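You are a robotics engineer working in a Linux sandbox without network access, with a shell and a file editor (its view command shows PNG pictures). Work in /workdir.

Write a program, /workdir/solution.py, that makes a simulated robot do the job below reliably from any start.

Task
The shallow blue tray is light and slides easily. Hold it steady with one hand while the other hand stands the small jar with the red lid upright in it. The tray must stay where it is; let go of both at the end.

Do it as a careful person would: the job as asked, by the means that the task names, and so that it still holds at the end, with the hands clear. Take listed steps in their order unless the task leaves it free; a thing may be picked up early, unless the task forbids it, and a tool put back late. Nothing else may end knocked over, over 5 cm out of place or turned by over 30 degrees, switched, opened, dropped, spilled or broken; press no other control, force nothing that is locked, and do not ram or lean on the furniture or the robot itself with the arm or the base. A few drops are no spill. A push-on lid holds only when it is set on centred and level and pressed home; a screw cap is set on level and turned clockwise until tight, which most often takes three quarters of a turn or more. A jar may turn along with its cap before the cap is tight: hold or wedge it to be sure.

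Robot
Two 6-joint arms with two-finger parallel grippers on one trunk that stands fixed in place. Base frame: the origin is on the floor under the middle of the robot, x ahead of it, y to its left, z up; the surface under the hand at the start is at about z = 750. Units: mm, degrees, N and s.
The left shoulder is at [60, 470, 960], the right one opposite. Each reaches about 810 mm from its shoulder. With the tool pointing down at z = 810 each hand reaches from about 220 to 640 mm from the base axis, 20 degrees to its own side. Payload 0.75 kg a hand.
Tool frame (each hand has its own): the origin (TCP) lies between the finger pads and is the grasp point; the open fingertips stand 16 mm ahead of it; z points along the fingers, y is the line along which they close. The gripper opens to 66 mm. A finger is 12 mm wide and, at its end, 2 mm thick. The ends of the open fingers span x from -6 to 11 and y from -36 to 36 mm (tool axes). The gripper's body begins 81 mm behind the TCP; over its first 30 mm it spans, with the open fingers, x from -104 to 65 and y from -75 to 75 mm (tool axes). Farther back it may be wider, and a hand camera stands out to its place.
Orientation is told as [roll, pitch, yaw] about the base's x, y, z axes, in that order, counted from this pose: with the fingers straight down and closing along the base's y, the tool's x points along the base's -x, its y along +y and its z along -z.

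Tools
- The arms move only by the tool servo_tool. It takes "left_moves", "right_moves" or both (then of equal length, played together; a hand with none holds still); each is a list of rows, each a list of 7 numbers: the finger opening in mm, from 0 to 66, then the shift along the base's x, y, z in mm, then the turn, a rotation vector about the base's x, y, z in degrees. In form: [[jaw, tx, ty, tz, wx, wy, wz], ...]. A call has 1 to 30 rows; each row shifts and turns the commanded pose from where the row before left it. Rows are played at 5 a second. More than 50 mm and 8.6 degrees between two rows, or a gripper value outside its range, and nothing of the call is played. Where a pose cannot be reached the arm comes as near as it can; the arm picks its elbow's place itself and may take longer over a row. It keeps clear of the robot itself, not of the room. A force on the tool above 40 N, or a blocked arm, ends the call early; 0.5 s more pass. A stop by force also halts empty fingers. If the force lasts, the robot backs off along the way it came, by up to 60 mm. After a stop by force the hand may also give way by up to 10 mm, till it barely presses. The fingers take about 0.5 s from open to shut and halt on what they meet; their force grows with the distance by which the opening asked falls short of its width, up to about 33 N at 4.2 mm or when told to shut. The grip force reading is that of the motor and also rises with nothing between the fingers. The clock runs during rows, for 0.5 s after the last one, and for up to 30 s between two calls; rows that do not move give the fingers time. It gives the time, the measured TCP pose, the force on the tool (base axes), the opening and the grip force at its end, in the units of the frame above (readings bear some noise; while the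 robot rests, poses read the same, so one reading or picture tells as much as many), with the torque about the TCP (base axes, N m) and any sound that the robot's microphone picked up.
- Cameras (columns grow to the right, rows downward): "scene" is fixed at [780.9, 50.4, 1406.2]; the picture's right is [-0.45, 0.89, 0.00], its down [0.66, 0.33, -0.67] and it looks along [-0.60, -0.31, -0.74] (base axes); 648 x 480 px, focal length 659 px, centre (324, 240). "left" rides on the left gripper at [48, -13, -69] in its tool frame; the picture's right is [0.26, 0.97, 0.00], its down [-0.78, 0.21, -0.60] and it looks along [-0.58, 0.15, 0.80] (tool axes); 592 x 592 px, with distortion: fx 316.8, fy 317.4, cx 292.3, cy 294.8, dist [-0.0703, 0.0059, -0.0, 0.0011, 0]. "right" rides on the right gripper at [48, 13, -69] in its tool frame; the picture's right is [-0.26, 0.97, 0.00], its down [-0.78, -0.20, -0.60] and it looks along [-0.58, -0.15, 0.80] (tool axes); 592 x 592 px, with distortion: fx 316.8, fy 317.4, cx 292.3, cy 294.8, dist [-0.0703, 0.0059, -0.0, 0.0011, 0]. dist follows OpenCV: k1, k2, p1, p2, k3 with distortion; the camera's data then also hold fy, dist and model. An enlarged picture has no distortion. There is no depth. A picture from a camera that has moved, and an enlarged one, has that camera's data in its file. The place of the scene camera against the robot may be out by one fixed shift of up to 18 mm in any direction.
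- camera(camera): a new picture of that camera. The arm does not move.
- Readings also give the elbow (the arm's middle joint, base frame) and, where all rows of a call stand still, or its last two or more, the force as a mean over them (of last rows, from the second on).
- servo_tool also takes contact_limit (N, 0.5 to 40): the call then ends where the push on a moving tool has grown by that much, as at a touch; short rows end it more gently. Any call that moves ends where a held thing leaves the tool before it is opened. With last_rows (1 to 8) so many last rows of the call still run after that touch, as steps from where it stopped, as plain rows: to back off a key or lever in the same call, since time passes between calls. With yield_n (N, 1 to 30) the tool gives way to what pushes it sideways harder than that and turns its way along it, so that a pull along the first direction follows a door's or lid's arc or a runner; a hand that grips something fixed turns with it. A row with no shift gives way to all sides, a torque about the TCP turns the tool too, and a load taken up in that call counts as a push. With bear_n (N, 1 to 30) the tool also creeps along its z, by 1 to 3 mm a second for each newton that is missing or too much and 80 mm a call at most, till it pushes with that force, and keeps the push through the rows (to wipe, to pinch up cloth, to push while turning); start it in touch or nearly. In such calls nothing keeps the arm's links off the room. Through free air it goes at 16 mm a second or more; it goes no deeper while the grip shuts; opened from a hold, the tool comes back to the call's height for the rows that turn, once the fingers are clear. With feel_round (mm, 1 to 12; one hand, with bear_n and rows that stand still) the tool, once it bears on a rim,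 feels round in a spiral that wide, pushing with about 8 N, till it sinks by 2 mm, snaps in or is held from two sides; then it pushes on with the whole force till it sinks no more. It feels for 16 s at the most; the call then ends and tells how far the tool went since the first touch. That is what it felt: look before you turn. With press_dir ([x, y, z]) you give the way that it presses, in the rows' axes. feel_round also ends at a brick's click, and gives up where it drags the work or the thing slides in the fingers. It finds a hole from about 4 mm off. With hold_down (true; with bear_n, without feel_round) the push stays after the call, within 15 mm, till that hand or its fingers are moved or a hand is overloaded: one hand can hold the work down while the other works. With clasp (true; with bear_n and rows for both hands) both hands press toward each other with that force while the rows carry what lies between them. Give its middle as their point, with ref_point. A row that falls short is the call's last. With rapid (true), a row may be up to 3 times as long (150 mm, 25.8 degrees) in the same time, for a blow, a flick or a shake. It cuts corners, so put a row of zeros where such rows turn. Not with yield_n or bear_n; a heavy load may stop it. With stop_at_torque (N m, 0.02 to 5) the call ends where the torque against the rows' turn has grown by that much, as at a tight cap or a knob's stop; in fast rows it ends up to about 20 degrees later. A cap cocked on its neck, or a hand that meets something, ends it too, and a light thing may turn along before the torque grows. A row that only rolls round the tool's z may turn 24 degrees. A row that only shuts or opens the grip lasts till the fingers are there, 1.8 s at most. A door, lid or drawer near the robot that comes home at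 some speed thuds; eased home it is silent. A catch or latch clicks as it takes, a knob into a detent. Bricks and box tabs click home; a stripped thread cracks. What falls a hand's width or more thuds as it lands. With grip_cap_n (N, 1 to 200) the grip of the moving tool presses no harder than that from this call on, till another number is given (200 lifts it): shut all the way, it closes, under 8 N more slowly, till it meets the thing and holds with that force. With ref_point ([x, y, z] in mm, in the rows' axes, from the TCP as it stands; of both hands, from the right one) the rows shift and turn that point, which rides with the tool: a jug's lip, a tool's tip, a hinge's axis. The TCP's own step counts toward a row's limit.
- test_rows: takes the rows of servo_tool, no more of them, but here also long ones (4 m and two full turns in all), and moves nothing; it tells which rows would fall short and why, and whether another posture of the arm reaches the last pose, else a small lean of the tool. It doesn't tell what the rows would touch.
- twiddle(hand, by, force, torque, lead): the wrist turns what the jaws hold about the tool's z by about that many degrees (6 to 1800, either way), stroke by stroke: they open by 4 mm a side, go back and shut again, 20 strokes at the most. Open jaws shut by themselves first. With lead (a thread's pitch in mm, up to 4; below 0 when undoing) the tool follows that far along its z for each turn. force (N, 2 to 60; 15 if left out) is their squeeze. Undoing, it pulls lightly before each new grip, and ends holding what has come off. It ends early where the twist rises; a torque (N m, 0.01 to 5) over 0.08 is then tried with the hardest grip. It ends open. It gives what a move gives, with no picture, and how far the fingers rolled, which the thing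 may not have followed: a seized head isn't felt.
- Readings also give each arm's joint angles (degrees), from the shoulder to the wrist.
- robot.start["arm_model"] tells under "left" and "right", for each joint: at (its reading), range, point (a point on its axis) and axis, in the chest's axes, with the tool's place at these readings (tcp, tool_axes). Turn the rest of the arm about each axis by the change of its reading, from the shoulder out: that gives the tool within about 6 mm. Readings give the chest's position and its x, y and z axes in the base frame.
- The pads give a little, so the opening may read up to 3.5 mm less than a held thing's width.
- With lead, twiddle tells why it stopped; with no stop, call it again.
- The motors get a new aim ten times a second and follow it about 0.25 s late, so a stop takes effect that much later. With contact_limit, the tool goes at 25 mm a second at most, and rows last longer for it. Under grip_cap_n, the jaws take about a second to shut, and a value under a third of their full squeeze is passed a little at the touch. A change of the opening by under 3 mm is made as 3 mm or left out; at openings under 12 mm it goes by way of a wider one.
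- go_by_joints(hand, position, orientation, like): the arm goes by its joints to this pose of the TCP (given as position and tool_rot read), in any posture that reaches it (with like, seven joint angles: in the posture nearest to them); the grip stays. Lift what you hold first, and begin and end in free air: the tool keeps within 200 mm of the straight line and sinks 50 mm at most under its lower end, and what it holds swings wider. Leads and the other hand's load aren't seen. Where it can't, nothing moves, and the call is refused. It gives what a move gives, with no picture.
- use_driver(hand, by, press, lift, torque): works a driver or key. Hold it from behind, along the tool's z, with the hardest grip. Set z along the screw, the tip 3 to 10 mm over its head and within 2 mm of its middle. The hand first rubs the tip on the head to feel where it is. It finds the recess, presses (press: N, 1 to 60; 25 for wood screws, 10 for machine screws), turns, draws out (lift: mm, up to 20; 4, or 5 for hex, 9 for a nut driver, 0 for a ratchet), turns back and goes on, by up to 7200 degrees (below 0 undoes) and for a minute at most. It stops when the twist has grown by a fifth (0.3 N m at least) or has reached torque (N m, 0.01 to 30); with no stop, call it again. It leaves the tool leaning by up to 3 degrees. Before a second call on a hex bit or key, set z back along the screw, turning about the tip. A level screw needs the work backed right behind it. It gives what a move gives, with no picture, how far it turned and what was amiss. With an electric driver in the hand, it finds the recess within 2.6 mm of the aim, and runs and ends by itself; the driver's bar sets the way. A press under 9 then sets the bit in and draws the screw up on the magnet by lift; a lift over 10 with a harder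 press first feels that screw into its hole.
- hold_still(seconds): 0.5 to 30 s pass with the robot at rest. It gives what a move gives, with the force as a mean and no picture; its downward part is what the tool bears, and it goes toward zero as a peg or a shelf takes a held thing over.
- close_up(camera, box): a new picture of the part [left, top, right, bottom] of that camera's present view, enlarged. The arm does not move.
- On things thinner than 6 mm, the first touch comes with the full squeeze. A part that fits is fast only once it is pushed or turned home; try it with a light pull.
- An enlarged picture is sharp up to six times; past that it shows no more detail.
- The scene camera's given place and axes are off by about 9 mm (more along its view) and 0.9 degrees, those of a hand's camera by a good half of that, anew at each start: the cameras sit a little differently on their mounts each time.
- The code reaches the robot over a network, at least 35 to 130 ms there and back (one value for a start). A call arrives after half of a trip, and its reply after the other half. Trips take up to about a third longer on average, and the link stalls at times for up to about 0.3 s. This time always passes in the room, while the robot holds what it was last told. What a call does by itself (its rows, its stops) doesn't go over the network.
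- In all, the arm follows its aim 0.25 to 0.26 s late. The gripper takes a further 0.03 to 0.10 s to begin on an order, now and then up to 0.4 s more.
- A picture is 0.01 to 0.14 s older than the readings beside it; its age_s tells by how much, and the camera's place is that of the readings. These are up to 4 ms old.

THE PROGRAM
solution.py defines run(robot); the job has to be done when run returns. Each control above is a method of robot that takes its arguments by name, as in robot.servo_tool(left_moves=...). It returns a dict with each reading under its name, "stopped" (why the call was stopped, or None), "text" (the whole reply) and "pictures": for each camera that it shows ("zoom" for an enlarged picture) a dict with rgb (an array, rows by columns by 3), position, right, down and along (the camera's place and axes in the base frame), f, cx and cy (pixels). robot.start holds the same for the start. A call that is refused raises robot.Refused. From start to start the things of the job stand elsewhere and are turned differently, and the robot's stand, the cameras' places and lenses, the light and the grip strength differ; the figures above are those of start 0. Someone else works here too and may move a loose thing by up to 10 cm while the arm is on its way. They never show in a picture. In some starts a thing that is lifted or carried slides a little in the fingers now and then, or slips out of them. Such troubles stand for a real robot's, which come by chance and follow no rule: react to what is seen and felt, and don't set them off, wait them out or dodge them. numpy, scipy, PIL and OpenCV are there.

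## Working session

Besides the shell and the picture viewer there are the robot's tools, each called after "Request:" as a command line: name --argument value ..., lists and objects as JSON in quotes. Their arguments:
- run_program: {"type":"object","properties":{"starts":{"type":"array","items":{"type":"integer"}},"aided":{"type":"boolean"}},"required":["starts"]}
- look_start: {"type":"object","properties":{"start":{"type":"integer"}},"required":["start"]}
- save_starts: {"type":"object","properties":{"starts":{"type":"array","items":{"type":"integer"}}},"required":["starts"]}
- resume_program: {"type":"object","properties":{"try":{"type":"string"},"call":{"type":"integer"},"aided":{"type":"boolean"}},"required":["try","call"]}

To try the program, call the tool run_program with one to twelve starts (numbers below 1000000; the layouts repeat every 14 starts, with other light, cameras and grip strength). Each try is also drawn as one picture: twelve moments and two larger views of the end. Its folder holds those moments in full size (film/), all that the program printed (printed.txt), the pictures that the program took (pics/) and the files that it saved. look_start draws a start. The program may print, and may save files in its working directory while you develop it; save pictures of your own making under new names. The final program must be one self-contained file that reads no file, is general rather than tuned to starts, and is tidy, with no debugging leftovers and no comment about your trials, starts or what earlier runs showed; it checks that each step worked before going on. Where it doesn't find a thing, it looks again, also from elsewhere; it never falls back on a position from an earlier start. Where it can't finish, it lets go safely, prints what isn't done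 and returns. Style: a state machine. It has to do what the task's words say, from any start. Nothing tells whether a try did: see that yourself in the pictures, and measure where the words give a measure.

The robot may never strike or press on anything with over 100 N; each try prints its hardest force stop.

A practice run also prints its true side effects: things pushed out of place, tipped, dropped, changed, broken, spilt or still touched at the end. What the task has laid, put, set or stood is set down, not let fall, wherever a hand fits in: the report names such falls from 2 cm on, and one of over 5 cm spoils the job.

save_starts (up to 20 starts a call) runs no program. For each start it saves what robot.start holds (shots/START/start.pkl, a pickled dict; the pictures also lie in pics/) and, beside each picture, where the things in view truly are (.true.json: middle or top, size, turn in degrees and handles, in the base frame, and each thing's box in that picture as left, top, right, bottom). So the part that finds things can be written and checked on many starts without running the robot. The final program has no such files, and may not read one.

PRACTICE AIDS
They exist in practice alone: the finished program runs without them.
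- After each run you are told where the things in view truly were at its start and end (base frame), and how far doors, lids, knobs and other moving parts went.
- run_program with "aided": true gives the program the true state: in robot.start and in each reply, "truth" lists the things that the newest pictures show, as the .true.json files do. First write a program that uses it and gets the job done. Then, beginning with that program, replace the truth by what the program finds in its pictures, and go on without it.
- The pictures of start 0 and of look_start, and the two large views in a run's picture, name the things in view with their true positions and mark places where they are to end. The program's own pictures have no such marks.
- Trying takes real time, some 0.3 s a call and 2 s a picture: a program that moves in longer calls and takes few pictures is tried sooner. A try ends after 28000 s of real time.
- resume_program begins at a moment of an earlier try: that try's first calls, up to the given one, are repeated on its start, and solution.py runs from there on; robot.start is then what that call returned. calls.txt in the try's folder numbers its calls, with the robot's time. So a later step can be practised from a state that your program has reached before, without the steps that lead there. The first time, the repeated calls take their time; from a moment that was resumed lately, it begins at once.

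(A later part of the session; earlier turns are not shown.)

```bash
cd /workdir; cat dev/p1.py
```

```text
"""Stand the red-lidded jar in the blue tray while the other hand holds the tray.

One hand pinches a wall of the tray, the other carries the jar by its body.  The
hands lean apart so that both fit over the tray.  The arms' readings are only roughly
true, so every grip is aimed with the hand's own camera, whose place on the hand is
found from the fingertips that it sees.  Units are mm, degrees and N; a pose is a
4 x 4 matrix in the base frame.
"""
import itertools
from collections import Counter
from dataclasses import dataclass
from enum import Enum, auto

import cv2
import numpy as np
from scipy.ndimage import map_coordinates
from scipy.spatial.distance import cdist
from scipy.spatial.transform import Rotation

# The things.  The origin of each lies under its middle, on its foot.
TABLE_Z = 750.0
TRAY_HALF = np.array([65.0, 45.0])
TRAY_HEIGHT = 34.0
TRAY_WALL = 2.0
JAR_RADIUS = 23.0
JAR_HEIGHT = 58.0
LID_RADIUS = 22.4
LID_HEIGHT = 11.0

# The robot.
JAW_OPEN = 66.0
FINGERTIP_Z = 16.0
UP = np.array([0.0, 0.0, 1.0])


# ---------------------------------------------------------------- geometry

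def pose(position=(0, 0, 0), axes=np.eye(3)):
    result = np.eye(4)
    result[:3, :3], result[:3, 3] = axes, position
    return result


def turn(vector):
    return Rotation.from_rotvec(vector, degrees=True).as_matrix()


def turn_between(start, end):
    return Rotation.from_matrix(end[:3, :3] @ start[:3, :3].T).as_rotvec(degrees=True)


def step_between(start, end):
    return np.r_[end[:3, 3] - start[:3, 3], turn_between(start, end)]


def apply(frame, points):
    return np.asarray(points) @ frame[:3, :3].T + frame[:3, 3]


def inverse(frame):
    return pose(-frame[:3, 3] @ frame[:3, :3], frame[:3, :3].T)


def shifted(frame, shift):
    return pose(frame[:3, 3] + shift, frame[:3, :3])


def unit(vectors):
    return vectors / np.maximum(np.linalg.norm(vectors, axis=-1, keepdims=True), 1e-9)


def on_table(place, yaw=0.0):
    return pose([place[0], place[1], TABLE_Z], turn([0, 0, yaw]))


def yaw_of(frame):
    return np.degrees(np.arctan2(frame[1, 0], frame[0, 0]))


def angle_between(a, b):
    return np.degrees(np.arccos(np.clip(np.sum(unit(a) * unit(b), axis=-1), -1, 1)))


def wrapped(angle, period=360.0):
    return (angle + period / 2) % period - period / 2


def aligning(a, b):
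    """The least turn that takes direction a to direction b."""
    return turn(unit(np.cross(a, b)) * angle_between(a, b))


def apart(a, b):
    """Level distance between two poses."""
    return np.linalg.norm(a[:2, 3] - b[:2, 3])


class Solid:
    """A convex body between two rings of corners.  Its base, the first ring, never shows."""

    def __init__(self, base, top):
        base, top = np.array(base, float), np.array(top, float)
        count = len(base)
        ring, following = np.arange(count), np.roll(np.arange(count), -1)
        self.middle = np.r_[base, top].mean(axis=0)
        self.radius = np.linalg.norm(np.r_[base, top] - self.middle, axis=1).max()
        anchors = np.r_[base, top[:1], base[:1]]
        normals = unit(np.r_[np.cross(base[following] - base, top - base), [UP, UP]])
        self.normals = normals * np.sign(np.sum(normals * (anchors - self.middle), 1))[:, None]
        self.offsets = np.sum(self.normals * anchors, axis=1)
        self.starts = np.r_[base, top, base]
        self.ends = np.r_[base[following], top[following], top]
        self.faces = np.array([np.r_[ring, ring, ring],
                               np.r_[[count + 1] * count, [count] * count, np.roll(ring, 1)]])
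        self.winding = np.sign(np.sum(np.cross(*self.normals[self.faces])
                                      * (self.ends - self.starts), axis=1))

    def outline(self, eye):
        """The edges that bound the body as seen from eye, and their planes' outward normals."""
        facing = np.append((self.normals @ eye > self.offsets)[:-1], 0)
        sense = (facing[self.faces[0]] - facing[self.faces[1]]) * self.winding
        starts, ends = self.starts[sense != 0] - eye, self.ends[sense != 0] - eye
        return starts, ends, unit(np.cross(starts, ends)) * sense[sense != 0, None]

    def struck(self, frame, eye, rays, margin):
        """Which rays meet the body when it is grown by the angle margin (radians)."""
        eye = apply(inverse(frame), eye)
        heights = self.normals @ eye - self.offsets - margin * np.linalg.norm(eye - self.middle)
        closing = 1e-12 - rays @ frame[:3, :3] @ self.normals.T
        entries = np.where(closing > 0, heights / closing, 0)
        leaving = np.where(closing > 0, np.inf, heights / closing).min(axis=1)
        entry = entries[:, :-1].max(axis=1)
        return (entry < leaving) & (entry >= entries[:, -1])


def rectangle(x0, x1, y0, y1, z):
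    return [[x0, y0, z], [x1, y0, z], [x1, y1, z], [x0, y1, z]]


def circle(radius, z):
    angles = np.linspace(0, 2 * np.pi, 36, endpoint=False)
    return np.c_[radius * np.cos(angles), radius * np.sin(angles), np.full(len(angles), z)]


TRAY = Solid(*(rectangle(-TRAY_HALF[0], TRAY_HALF[0], -TRAY_HALF[1], TRAY_HALF[1], z)
               for z in (0, TRAY_HEIGHT)))
JAR = Solid(circle(JAR_RADIUS, 0), circle(JAR_RADIUS, JAR_HEIGHT))
LID = Solid(circle(LID_RADIUS, JAR_HEIGHT - LID_HEIGHT), circle(LID_RADIUS, JAR_HEIGHT - 0.5))


def finger_solids(opening):
    """Both fingers in the tool frame, slightly oversize."""
    half = opening / 2
    return [Solid(rectangle(-2, 9.3, side * (half - 0.6), side * (half + 2.6), FINGERTIP_Z + 0.5),
                  rectangle(-25, 26, side * (half + 5), side * (half + 30), -48))
            for side in (1, -1)]


def finger_edges(opening):
    """Points on the fingers' outline in the tool frame, and directions that lead off it."""
    half = opening / 2
    back = np.array([8.64, half + 1.9, FINGERTIP_Z]) \
        + np.linspace(2, 24, 12)[:, None] * [0.208, 0.43, -1]
    tip = np.array([8.64, half, FINGERTIP_Z]) + np.linspace(2, 8, 5)[:, None] * [-1, 0, 0]
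    front = np.array([-1.15, half, FINGERTIP_Z]) \
        + np.linspace(2, 45, 14)[:, None] * [-0.352, 0.097, -1]
    points = np.r_[back, tip, front]
    along = np.concatenate([np.gradient(edge, axis=0) for edge in (back, -tip, -front)])
    return np.r_[points, points * [1, -1, 1]], np.r_[along, -along * [1, -1, 1]]


# ---------------------------------------------------------------- seeing

BLEACHED = 225      # a pixel this bright in all channels has no colour to tell


class View:
    """A picture, its camera's pose, and the known bodies that hide parts of it."""

    def __init__(self, picture, camera=None):
        self.rgb = cv2.GaussianBlur(np.asarray(picture["rgb"], np.float32), (0, 0), 0.8)
        self.camera = camera_pose(picture) if camera is None else camera
        self.eye = self.camera[:3, 3]
        self.focal = picture["f"]
        self.matrix = np.array([[picture["f"], 0, picture["cx"] - 0.5],
                                [0, picture.get("fy", picture["f"]), picture["cy"] - 0.5],
                                [0, 0, 1]])
        self.distortion = np.array(picture.get("dist", np.zeros(5)), float)
        self.covers = []
        # The given pose may be out by a tilt about the pivot.
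        self.pivot, self.tilt_doubt = self.eye, 0.5

    def pixels(self, points):
        local = apply(inverse(self.camera), points)
        x, y = (local[..., axis] / np.maximum(local[..., 2], 1.0) for axis in (0, 1))
        k1, k2, p1, p2, k3 = self.distortion
        r2 = x * x + y * y
        gain = 1 + r2 * (k1 + r2 * (k2 + r2 * k3))
        bent = np.stack([x * gain + 2 * p1 * x * y + p2 * (r2 + 2 * x * x),
                         y * gain + p1 * (r2 + 2 * y * y) + 2 * p2 * x * y], axis=-1)
        return bent * np.diag(self.matrix)[:2] + self.matrix[:2, 2]

    def rays(self, pixels):
        flat = cv2.undistortPoints(np.array(pixels, float).reshape(-1, 1, 2),
                                   self.matrix, self.distortion)[:, 0]
        return unit(np.c_[flat, np.ones(len(flat))]) @ self.camera[:3, :3].T

    def meet_level(self, ray, z):
        return self.eye + ray * (z - self.eye[2]) / min(ray[2], -0.02)

    def covered(self, rays):
        hidden = np.zeros(len(rays), bool)
        for solid, frame in self.covers:
            hidden |= solid.struck(frame, self.eye, rays, 3 / self.focal)
        return hidden

    def table_spread(self, place):
        """The covariance of the seen pose of a thing that rests on the table near place."""
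        lever = np.radians(np.cross(np.eye(3), place - self.pivot))
        swing = np.c_[lever, np.eye(3)][:2] * self.tilt_doubt
        return np.diag([40, 40, 10, 0.5, 0.5, 30]) ** 2 + swing.T @ swing


def camera_pose(picture):
    axes = np.c_[picture["right"], picture["down"], picture["along"]]
    return pose(picture["position"], Rotation.from_matrix(axes).as_matrix())


def sample(image, pixels):
    return map_coordinates(image, [pixels[..., 1], pixels[..., 0]], order=1, mode="nearest")


def steepest_rise(image, pixels, normals, reach):
    """Where the image rises fastest along each normal, and by how much."""
    track = pixels[:, None] + np.arange(-reach, reach + 0.1, 0.25)[:, None] * normals[:, None]
    rise = sample(image, track + normals[:, None]) - sample(image, track - normals[:, None])
    return track[np.arange(len(pixels)), rise.argmax(axis=1)], rise.max(axis=1)


def find_mount(picture, opening, nominal):
    """The hand camera's pose in the tool frame, and the share of the fingers' outline found."""
    view = View(picture, nominal)
    light = view.rgb.max(axis=2)
    points, along = finger_edges(opening)

    def outline(error):
        view.camera = pose(nominal[:3, 3] + error[:3], turn(error[3:]) @ nominal[:3, :3])
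        pixels = view.pixels(points)
        return pixels, unit(view.pixels(points + 0.1 * along) - pixels)[:, ::-1] * [1, -1]

    shifts = np.array(list(itertools.product(np.arange(-18, 18.1, 1.2), repeat=3)))
    normals = outline(np.zeros(6))[1]
    pixels, shade = view.pixels(points - shifts[:, None]), np.log(light + 60)
    contrast = sample(shade, pixels + 4 * normals) - sample(shade, pixels - 4 * normals)
    error = np.r_[shifts[np.clip(contrast, -0.6, 0.6).mean(axis=1).argmax()], 0, 0, 0]
    firmness = np.diag(0.5 / np.array([5, 5, 5, 0.35, 0.35, 0.35]))
    for reach in (10, 8, 6, 4, 3, 3):
        pixels, normals = outline(error)
        edge, rise = steepest_rise(light, pixels, normals, reach)
        miss = np.sum((edge - pixels) * normals, axis=1)
        weight = np.clip(rise / 15, 0, 1) / np.hypot(1, miss / (reach / 5))
        slope = np.transpose([np.sum((outline(error + nudge)[0] - pixels) * normals, axis=1)
                              for nudge in np.eye(6) * 0.01]) / 0.01
        error += np.linalg.lstsq(np.r_[slope * weight[:, None], firmness],
                                 np.r_[miss * weight, -firmness @ error], rcond=None)[0]
    outline(error)
    return view.camera, np.mean((np.abs(miss) < 1.2) & (rise > 4))


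@dataclass
class Patch:
    """A patch of one colour, as rays in the base frame."""
    mask: np.ndarray
    inside: np.ndarray
    border: np.ndarray
    outward: np.ndarray


def trace_patch(view, contour, excess):
    """The patch within a contour.  Borders made by glare, labels and covers are left out."""
    mask = cv2.drawContours(np.zeros(excess.shape, np.uint8), [contour], 0, 1, -1) > 0
    if np.percentile(excess[mask], 95) < 40:
        return None
    line = contour[:, 0].astype(float)
    tangents = unit(np.roll(line, -4, axis=0) - np.roll(line, 4, axis=0))
    stride = len(line) // 300 + 1
    line, tangents = line[::stride], tangents[::stride]
    hull = cv2.convexHull(contour)
    usable = np.array([cv2.pointPolygonTest(hull, tuple(point), True) < 9 for point in line])
    line = steepest_rise(-excess, line, tangents[:, ::-1] * [-1, 1], 3)[0]
    border = view.rays(line)
    outward = unit(np.cross(border, view.rays(line + tangents)))
    usable &= np.all((line > 3) & (line < np.array(mask.shape[::-1]) - 4), axis=1)
    usable &= ~view.covered(border)
    if usable.sum() < 20:
        return None
    inside = np.argwhere(mask)[:, ::-1]
    return Patch(mask, view.rays(inside[::len(inside) // 400 + 1]), border[usable], outward[usable])


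def colour_patches(view, colour):
    """Patches of red or blue, taken strictly, as usual, and with what glare has bleached."""
    red, green, blue = np.moveaxis(view.rgb, 2, 0)
    own, other = (blue, red) if colour == "blue" else (red, np.maximum(green, blue))
    excess = own - other
    purity = excess / (own + other + 30)
    usual = ((purity > 0.16) | (excess > 55)) & (excess > 14)
    patches = []
    for mask in (usual & (purity > 0.27), usual, usual | ((own > 200) & (excess > 12))):
        mask = cv2.morphologyEx(mask.astype(np.uint8), cv2.MORPH_OPEN, np.ones((3, 3), np.uint8))
        mask = cv2.morphologyEx(mask, cv2.MORPH_CLOSE, np.ones((7, 7), np.uint8))
        contours = cv2.findContours(mask, cv2.RETR_EXTERNAL, cv2.CHAIN_APPROX_NONE)[0]
        patches += [trace_patch(view, contour, excess)
                    for contour in contours if cv2.contourArea(contour) > 120]
    return [patch for patch in patches if patch]


@dataclass
class Sighting:
    """A body's pose, and how well the picture bears it out."""
    frame: np.ndarray
    matched: float      # share of the patch's border that lies on the body's outline
    filled: float       # share of the body's uncovered image that the patch fills
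    contained: float    # share of the patch that lies within the body's image
    doubt: float        # spread of the position, mm

    @property
    def quality(self):
        return self.matched * self.filled * self.contained


def nearest_edges(patch, starts, ends, planes):
    """For each border point the nearest edge that faces its way, and whether there is one."""
    first, chord = unit(starts), unit(ends) - unit(starts)
    share = np.sum((patch.border[:, None] - first) * chord, axis=2) / np.sum(chord ** 2, axis=1)
    nearest = unit(first + np.clip(share, 0, 1)[..., None] * chord)
    agrees = patch.outward @ planes.T > 0.85
    closeness = np.where(agrees, np.sum(nearest * patch.border[:, None], axis=2), -1)
    return closeness.argmax(axis=1), agrees.any(axis=1)


def fit_outline(view, patch, solid, guess, spread):
    """Move the body from the guess, within its spread, until it fits the patch's border."""
    frame, moved, firmness = guess, np.zeros(6), np.linalg.inv(spread)
    distance = np.linalg.norm(apply(guess, solid.middle) - view.eye)
    size = view.focal * solid.radius / max(distance, solid.radius)
    for tolerance in np.r_[np.geomspace(max(size / 3, 4), 1, 9), 1, 1]:
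        starts, ends, planes = (part @ frame[:3, :3].T
                                for part in solid.outline(apply(inverse(frame), view.eye)))
        if len(planes) == 0:
            return None
        edge, paired = nearest_edges(patch, starts, ends, planes)
        start, span, normal = starts[edge], (ends - starts)[edge], planes[edge]
        miss = np.sum(patch.border * normal, axis=1) * view.focal
        across = np.cross(patch.border, normal)
        share = -np.sum(start * across, axis=1) / (np.sum(span * across, axis=1) + 1e-9)
        point = start + np.clip(share, 0, 1)[:, None] * span
        middle = apply(frame, solid.middle)
        slope = np.c_[normal, np.radians(np.cross(point + view.eye - middle, normal))]
        slope *= (view.focal / np.linalg.norm(point, axis=1))[:, None]
        weight = paired / (1 + (miss / tolerance) ** 2) ** 2 / (3 * tolerance ** 2)
        certainty = slope.T @ (slope * weight[:, None]) + firmness
        step = np.linalg.solve(certainty, slope.T @ (weight * miss) - firmness @ moved)
        moved += step
        frame = pose(middle + step[:3], turn(step[3:])) @ shifted(frame, -middle)
    if moved @ firmness @ moved > 25:
        return None
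    stride = int(np.clip(size / 10, 3, 8))
    grid = np.mgrid[0:patch.mask.shape[1]:stride, 0:patch.mask.shape[0]:stride].reshape(2, -1).T
    rays = view.rays(grid)
    hits = np.linalg.norm(np.cross(rays, middle - view.eye), axis=1) < solid.radius
    hits &= view.rgb[grid[:, 1], grid[:, 0]].min(axis=1) < BLEACHED
    hits[hits] = solid.struck(frame, view.eye, rays[hits], -1 / view.focal)
    hits[hits] = ~view.covered(rays[hits])
    if hits.sum() < 10:
        return None
    return Sighting(frame, np.mean(paired & (np.abs(miss) < 1.2 + size / 150)),
                    patch.mask[grid[hits, 1], grid[hits, 0]].mean(),
                    solid.struck(frame, view.eye, patch.inside, 3 / view.focal).mean(),
                    np.sqrt(np.trace(np.linalg.inv(certainty)[:3, :3])))


def in_work_area(point):
    return 150 < point[0] < 760 and abs(point[1]) < 600


def best_sighting(sightings, least_quality, most_doubt=np.inf):
    good = [s for s in sightings if s and s.quality > least_quality and s.doubt < most_doubt]
    return max(good, key=lambda s: s.quality, default=None)


def track(view, colour, solid, expected, errors):
    """A body whose pose is known to within errors: along, then about the base's axes."""
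    spread = np.diag(errors) ** 2.0
    return best_sighting([fit_outline(view, patch, solid, expected, spread)
                          for patch in colour_patches(view, colour)
                          if solid.struck(expected, view.eye, patch.inside, 0.2).any()], 0.45)


def search(view, colour, solid, attitudes, most_doubt):
    """A body that rests anywhere on the table, about as in one of the attitudes."""
    sightings = []
    for patch in colour_patches(view, colour):
        centre = unit(patch.inside.mean(axis=0))
        for attitude in attitudes:
            middle = apply(attitude, solid.middle)
            place = view.meet_level(centre, middle[2])
            width = np.radians(angle_between(patch.inside, centre).max()) \
                * np.linalg.norm(place - view.eye)
            if in_work_area(place) and 0.4 < width / solid.radius < 2:
                sightings.append(fit_outline(view, patch, solid, shifted(attitude, place - middle),
                                             view.table_spread(place)))
    return best_sighting(sightings, 0.62, most_doubt)


def find_tray(view):
    return search(view, "blue", TRAY, [on_table((0, 0), yaw) for yaw in range(0, 180, 30)], 10)


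def find_jar(view, colour="red"):
    """An upright jar, by its lid."""
    return search(view, colour, LID, [on_table((0, 0))], 16)
```

```bash
cd /workdir; cat dev/p2.py; cat dev/hook.py; cat dev/n.sh
```

```text
# ---------------------------------------------------------------- planning

FINGERS_DOWN = np.diag([-1.0, 1.0, -1.0])
UPPER_ARM, FOREARM, HAND_LENGTH = 305.8, 300.0, 199.8
PINCH_POINT = np.array([3.7, 0.0, 14.0])    # tool frame: the spot that pinches the tray's wall
PINCH_HEIGHT = 19.0
GRIP_POINT = np.array([3.0, 0.0, 3.0])      # tool frame: the spot on the jar's axis
GRIP_HEIGHT = 38.0
JAW_OFF_WALL = 16.0
JAW_OFF_JAR = 62.0
CROSSING_HEIGHT = TRAY_HEIGHT + 11.0
HOLD_LEANS = (-30, -20, -10, 0, 10, 20, 30, 38, 45)
CARRY_LEANS = (-25, -15, 0, 10, 20, 30, 38, 45, 50, 55)


def tool_axes(yaw, lean, roll=0.0):
    """The fingers point toward the heading yaw, lean degrees up from straight down."""
    angles = np.stack(np.broadcast_arrays(yaw, roll, np.negative(lean)), axis=-1)
    return Rotation.from_euler("ZXY", angles, degrees=True).as_matrix() @ FINGERS_DOWN


def tool_pose(spot, place, yaw, lean):
    """The tool's pose that brings its spot to place."""
    axes = tool_axes(yaw, lean)
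    return pose(place - axes @ spot, axes)


def strain(value, easy, limit):
    """A cost that grows from 0 at easy to 1 at limit, and forbids what lies beyond."""
    share = np.maximum((value - easy) / (limit - easy), 0)
    return np.where(share > 1, np.inf, share ** 2)


class Arm:
    """The shape of one arm.  An argument named tools is a stack of tool poses."""

    FINGER_BALLS = np.array([[3.7, 1, 11, 5], [3, 5, -2, 9], [2, 9, -18, 14],
                             [0, 14, -42, 23], [0, 16, -66, 22]])
    BODY_BALLS = np.array(
        [[x, y, -94, 18] for x in (-13, 13) for y in (-60, -30, 0, 30, 60)]
        + [[x, y, z, 19] for x, z in ((-96, -110), (-78, -119)) for y in (-10, 10)]
        + [[-48, 0, -122, 20], [0, 0, -128, 30], [0, 0, -165, 35], [0, 0, -200, 42]])

    def __init__(self, side, shoulder):
        self.side, self.shoulder = side, shoulder
        self.outward = 1 if side == "left" else -1

    def joints(self, tools):
        """The places of the elbow and the wrist, and the normal of the arm's plane."""
        wrist = tools[:, :3, 3] - HAND_LENGTH * tools[:, :3, 2]
        line = unit(wrist - self.shoulder)
        span = np.linalg.norm(wrist - self.shoulder, axis=1, keepdims=True)
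        normal = unit(np.cross(UP, line))
        along = (span ** 2 + UPPER_ARM ** 2 - FOREARM ** 2) / (2 * span)
        rise = np.sqrt(np.maximum(UPPER_ARM ** 2 - along ** 2, 0))
        return self.shoulder + along * line + rise * np.cross(line, normal), wrist, normal

    def drive(self, tool):
        """The tool's step per degree of each joint, and the degrees by which each one trails."""
        elbow, wrist, normal = (part[0] for part in self.joints(tool[None]))
        forearm, fingers = unit(wrist - elbow), tool[:3, 2]
        axes = np.array([UP, normal, normal, forearm, unit(np.cross(forearm, fingers)), fingers])
        levers = tool[:3, 3] - [self.shoulder, self.shoulder, elbow, wrist, wrist, wrist]
        stretch = np.linalg.norm((wrist - self.shoulder)[:2])
        return (np.c_[np.radians(np.cross(axes, levers)), axes].T,
                np.array([0.1, 0.0023 * stretch, 0.3, 0.12, 0.15, 0.15]))

    def effort(self, tools):
        """The cost of nearing a joint's limit, full stretch or a straight wrist."""
        elbow, wrist, normal = self.joints(tools)
        forearm, fingers = unit(wrist - elbow), tools[:, :3, 2]
        hinge = np.cross(forearm, fingers)
        bend = angle_between(forearm, fingers)
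        return (2 * strain(np.linalg.norm(wrist - self.shoulder, axis=1), 555, 597)
                + strain(angle_between(elbow - self.shoulder, UP), 74, 80.5)
                + strain(bend, 32, 13) + strain(bend, 105, 122)
                + strain(angle_between(hinge, normal), 90, 150)
                + strain(angle_between(hinge, tools[:, :3, 1]), 115, 162))

    def balls(self, tools, opening):
        """Balls (x, y, z, radius) that fill the hand and the forearm."""
        fingers = self.FINGER_BALLS + [0, opening / 2, 0, 0]
        local = np.r_[np.stack([fingers, fingers * [1, -1, 1, 1]], axis=1).reshape(-1, 4),
                      [[54, -14 * self.outward, -78, 13]], self.BODY_BALLS]
        centres = local[:, :3] @ tools[:, :3, :3].transpose(0, 2, 1) + tools[:, None, :3, 3]
        elbow, wrist, _ = self.joints(tools)
        shares = np.array([0.2, 0.4])[:, None]
        centres = np.concatenate([centres, wrist[:, None] + shares * (elbow - wrist)[:, None]], 1)
        radii = np.broadcast_to(np.r_[local[:, 3], 42, 38], centres.shape[:2])
        return np.dstack([centres, radii])

    def path(self, start, goal, shares):
        """Poses on a way that moves the wrist straight and doesn't overwind it."""
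        ends = np.array([start, goal])
        wrists = self.joints(ends)[1]
        angles = Rotation.from_matrix(ends[:, :3, :3] @ FINGERS_DOWN).as_euler("ZXY", degrees=True)
        headings = np.degrees(np.arctan2(*(wrists - self.shoulder).T[1::-1]))
        angles[:, 0] = headings + wrapped(angles[:, 0] - headings)
        if np.linalg.norm(turn_between(start, goal)) < 30:
            angles[1, 0] = angles[0, 0] + wrapped(angles[1, 0] - angles[0, 0])
        blend = np.c_[1 - shares, shares]
        yaw, roll, pitch = (blend @ angles).T
        return np.array([pose(wrist + HAND_LENGTH * axes[:, 2], axes)
                         for wrist, axes in zip(blend @ wrists, tool_axes(yaw, -pitch, roll))])


def gap_to_balls(balls, others):
    gaps = cdist(balls[..., :3].reshape(-1, 3), others[:, :3]) - others[:, 3]
    return (gaps.min(axis=1).reshape(balls.shape[:2]) - balls[..., 3]).min(axis=1)


def gap_to_tray(balls, tray):
    local = apply(inverse(tray), balls[..., :3])
    over = np.dstack([np.abs(local[..., :2]) - TRAY_HALF, local[..., 2] - TRAY_HEIGHT])
    return (np.linalg.norm(np.maximum(over, 0), axis=2) - balls[..., 3]).min(axis=1)


def gap_to_jar(balls, jar):
    local = apply(inverse(jar), balls[..., :3]) - JAR.middle
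    over = np.dstack([np.linalg.norm(local[..., :2], axis=2) - JAR_RADIUS,
                      np.abs(local[..., 2]) - JAR_HEIGHT / 2])
    return (np.linalg.norm(np.maximum(over, 0), axis=2) - balls[..., 3]).min(axis=1)


def jar_balls(jars):
    centres = jars[:, None, :3, 3] + np.array([[12], [29], [48]]) * jars[:, None, :3, 2]
    return np.dstack([centres, np.full(centres.shape[:2], JAR_RADIUS + 1)])


def crowding(balls, target, bystanders):
    """The cost of nearing the table, other jars, or whatever stands behind the target."""
    body = balls[:, 2 * len(Arm.FINGER_BALLS):]
    height = body[..., 2] - body[..., 3] - TABLE_Z
    behind = body[..., 0] + body[..., 3] - max(target[0, 3], 430)
    cost = strain(height.min(axis=1), 35, 10)
    cost += strain(np.minimum(behind - 70, 100 - height).max(axis=1), 0, 30)
    for jar in bystanders:
        cost += 2 * strain(gap_to_jar(balls, jar), 35, 3)
    return cost


def wall_pinches():
    """Tool poses in the tray's frame that pinch a wall, leaning along it, with their costs."""
    pinches, costs = [], []
    for axis, offsets in ((0, (-28, 0, 28)), (1, (-8, 8))):
        for offset, wall, flip, lean in itertools.product(offsets, (1, -1), (0, 180), HOLD_LEANS):
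            place = np.array([0, 0, PINCH_HEIGHT])
            place[axis], place[1 - axis] = offset, wall * (TRAY_HALF[1 - axis] - TRAY_WALL / 2)
            pinches.append(tool_pose(PINCH_POINT, place, 90 * axis + flip, lean))
            costs.append(0.5 * strain(abs(lean - 5), 20, 41))
    return np.array(pinches), np.array(costs)


def jar_seats():
    """Poses of the jar in the tray's frame, with costs that favour room to the walls."""
    places = list(itertools.product((-30, -22, -11, 0, 11, 22, 30), (-10, -5, 0, 5, 10)))
    spins = [turn([0, 0, yaw]) for yaw in range(0, 360, 10)]
    seats = np.array([pose([x, y, TRAY_WALL], spin) for x, y in places for spin in spins])
    room = TRAY_HALF - TRAY_WALL - JAR_RADIUS - np.abs(seats[:, :2, 3])
    return seats, 1.2 * strain(room, 21, 9).sum(axis=1) + 0.1 * np.abs(seats[:, 0, 3]) / 30


@dataclass
class Options:
    """Poses of the jar at one end of its way, the balls of hand and jar there, and costs."""
    jars: np.ndarray
    balls: np.ndarray
    costs: np.ndarray

    def __post_init__(self):
        possible = np.isfinite(self.costs)
        self.jars, self.balls, self.costs = (
            part[possible] for part in (self.jars, self.balls, self.costs))

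    def beside(self, holder_balls):
        """The costs with the other hand in place."""
        if len(self.jars) == 0:
            return self.costs
        fingers = 2 * len(Arm.FINGER_BALLS)
        return (self.costs
                + 2 * strain(gap_to_balls(self.balls[:, fingers:], holder_balls), 42, 10)
                + strain(gap_to_balls(self.balls[:, :fingers], holder_balls), 28, 6)
                + strain(gap_to_balls(jar_balls(self.jars), holder_balls), 22, 2))


def seat_options(arm, grip, tray, bystanders):
    """Ways to stand the jar in the tray; grip is the tool's pose in the jar's frame."""
    seats, costs = jar_seats()
    jars = tray @ seats
    balls = arm.balls(jars @ grip, JAW_OFF_JAR)
    tips = np.abs(apply(inverse(tray), balls[:, :2, :3])[..., :2])
    costs += strain((TRAY_HALF - TRAY_WALL - tips).min(axis=(1, 2)), 16, 4)
    costs += strain(gap_to_tray(balls[:, 6:], tray), 12, -1)
    return Options(jars, balls, costs + arm.effort(jars @ grip) + crowding(balls, tray, bystanders))


def pick_options(arm, grip, jar, tray, bystanders):
    """Ways to take an upright jar."""
    jars = jar @ np.array([pose(axes=turn([0, 0, yaw])) for yaw in range(0, 360, 10)])
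    balls = arm.balls(jars @ grip, JAW_OPEN)
    costs = arm.effort(jars @ grip) + crowding(balls, jar, bystanders)
    return Options(jars, balls, costs + strain(gap_to_tray(balls, tray), 20, -3))


@dataclass
class Carry:
    """The tool's pose in the jar's frame, and the jar's pose when taken and when set down."""
    grip: np.ndarray
    pick: np.ndarray
    seat: np.ndarray
    cost: float


def carry_options(arm, jar, tray, bystanders):
    options = []
    for lean in CARRY_LEANS:
        grip = tool_pose(GRIP_POINT, GRIP_HEIGHT * UP, 0, lean)
        picks = pick_options(arm, grip, jar, tray, bystanders)
        picks.costs += 0.6 * strain(abs(lean - 10), 15, 46)
        seats = seat_options(arm, grip, tray, bystanders)
        if len(picks.jars) and len(seats.jars):
            options.append((grip, picks, seats))
    return options


def plan_carry(arm, options, holder_balls, bystanders):
    """The best way to carry the jar past the holding hand, or None."""
    ranked = []
    for grip, picks, seats in options:
        pick_costs, seat_costs = picks.beside(holder_balls), seats.beside(holder_balls)
        swing = angle_between(picks.jars[:, None, :3, 1], seats.jars[None, :, :3, 1])
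        costs = pick_costs[:, None] + seat_costs + 0.3 * (swing / 90) ** 2
        for p, s in enumerate(costs.argmin(axis=1)):
            ranked.append(Carry(grip, picks.jars[p], seats.jars[s], costs[p, s]))
    best = None
    for carry in sorted(ranked, key=lambda carry: carry.cost)[:30]:
        if carry.cost >= (best.cost if best else np.inf):
            break
        ends = (shifted(jar @ carry.grip, 30 * UP) for jar in (carry.pick, carry.seat))
        way = arm.path(*ends, np.linspace(0.1, 0.9, 9))
        balls = np.hstack([arm.balls(way, 2 * JAR_RADIUS), jar_balls(way @ inverse(carry.grip))])
        carry.cost += np.mean(arm.effort(way) + strain(gap_to_balls(balls, holder_balls), 25, 2)
                              + sum(strain(gap_to_jar(balls, jar), 25, 3) for jar in bystanders))
        if carry.cost < (best.cost if best else np.inf):
            best = carry
    return best


def plan_hold(holder, carrier, tray, jar, bystanders):
    """The pinch, in the tray's frame, that leaves the best way to carry the jar, or None."""
    pinches, costs = wall_pinches()
    tools = tray @ pinches
    spread = holder.balls(tools, JAW_OPEN)
    costs += holder.effort(tools) + crowding(spread, tray, [jar, *bystanders])
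    costs += strain(gap_to_tray(spread[:, 2 * len(Arm.FINGER_BALLS):], tray), 20, 5)
    balls = holder.balls(tools, JAW_OFF_WALL)
    options = carry_options(carrier, jar, tray, bystanders)
    hoped = costs.copy()
    for index in np.flatnonzero(np.isfinite(costs)):
        hoped[index] += min((picks.beside(balls[index]).min() + seats.beside(balls[index]).min()
                             for _, picks, seats in options), default=np.inf)
    best, least = None, np.inf
    for index in np.argsort(hoped)[:12]:
        if hoped[index] < least:
            carry = plan_carry(carrier, options, balls[index], bystanders)
            if carry and costs[index] + carry.cost < least:
                best, least = pinches[index], costs[index] + carry.cost
    return best



def plan_look(arm, mount, target, other_balls):
    """A tool pose, well above the table, from which the camera sees target, or None."""
    tools = []
    for yaw, lean, distance in itertools.product(range(-120, 121, 20), (-35, -20, -5, 10),
                                                 (280, 340, 400)):
        tools.append(tool_pose(apply(mount, distance * UP), np.r_[target[:2], TABLE_Z], yaw, lean))
    tools = np.array(tools)
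    balls = arm.balls(tools, JAW_OPEN)
    costs = (arm.effort(tools) + strain(gap_to_balls(balls, other_balls), 90, 25)
             + strain(tools[:, 2, 3] - TABLE_Z, 190, 140)
             + np.linalg.norm(tools[:, :2, 3] - target[:2], axis=1) / 500
             + angle_between(tools[:, :3, 1], FINGERS_DOWN[1]) / 500)
    return tools[costs.argmin()] if np.isfinite(costs.min()) else None


import pickle, time, traceback
np.set_printoptions(precision=2, suppress=True, linewidth=200)
_notes, _shots, _log = [], [], []
def note(*a):
    _notes.append(' '.join(('%.2f' % x) if isinstance(x, float) else str(x) for x in a))
def show(view, solid, seen, expected=None):
    if not _shots or _shots[-1][0] is not view:
        _shots.append((view, (255 * (view.rgb[..., ::-1] / 255) ** .75).astype(np.uint8).copy()))
        cv2.putText(_shots[-1][1], str(len(_log)), (5, 30), 0, 1, (0, 255, 255), 2)
    img = _shots[-1][1]
    name = 'tray' if solid is TRAY else 'jar'
    if expected is not None: draw_solid(img, view, solid, expected, (255, 0, 255))
    for s, f in view.covers: draw_solid(img, view, s, f, (0, 255, 255))
    if seen:
        draw_solid(img, view, solid, seen.frame, (0, 255, 0))
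        e = expected if expected is not None else seen.frame
        note('   see', len(_log), name, seen.frame[:3, 3], 'd', apply(seen.frame, solid.middle) - apply(e, solid.middle), turn_between(e, seen.frame), 'q', float(seen.matched), float(seen.filled), float(seen.contained), float(seen.doubt))
    else: note('   see', len(_log), name, None)
class _Rec:
    def __init__(self, robot): self._r = robot; self.start = robot.start; self.Refused = robot.Refused
    def __getattr__(self, name):
        def call(**k):
            r = getattr(self._r, name)(**k); _log.append((name, k, r))
            if name == 'servo_tool':
                for s in ('left', 'right'):
                    if s + '_moves' in k:
                        m = np.array(k[s + '_moves'])
                        note('      mv', len(_log), 't', r['time'], s[0], len(m), m[-1, 0], m[:, 1:].sum(0).round(1), '->', r[s + '_position'], r[s + '_tool_rot'], 'w', r[s + '_gripper_width'], 'F', r[s + '_wrist_force'], r['stopped'] or '', r.get('sound', ''))
            for t in (r.get('truth') or []) if name == 'camera' else []:
                if isinstance(t, dict) and t['name'] in ('blue motor tray', 'M3 parts jar') and 'centre' in t: note('      true', t['name'], t['centre'], t['yaw'], t['tilt'])
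            return r
        return call
_run = run
def run(robot):
    try: _run(_Rec(robot))
    except Exception:
        note(traceback.format_exc()); raise
    finally:
        open('notes.txt', 'w').write('\n'.join(_notes) + '\n')
        pickle.dump((robot.start, _log), open('log.pkl', 'wb'))
        ims = [cv2.resize(i, (592, 592)) for _, i in _shots]
        ims += [np.zeros((592, 592, 3), np.uint8)] * (-len(ims) % 5)
        if ims: cv2.imwrite('fits.jpg', cv2.resize(np.vstack([np.hstack(ims[i:i + 5]) for i in range(0, len(ims), 5)]), None, fx=.67, fy=.67, interpolation=cv2.INTER_AREA))
#!/bin/bash
# notes with repeated truth lines removed
awk '/true blue/{if($0==t)next;t=$0} /true M3/{if($0==j)next;j=$0} {gsub(/  +/," "); print}' runs/$1/notes.txt
```

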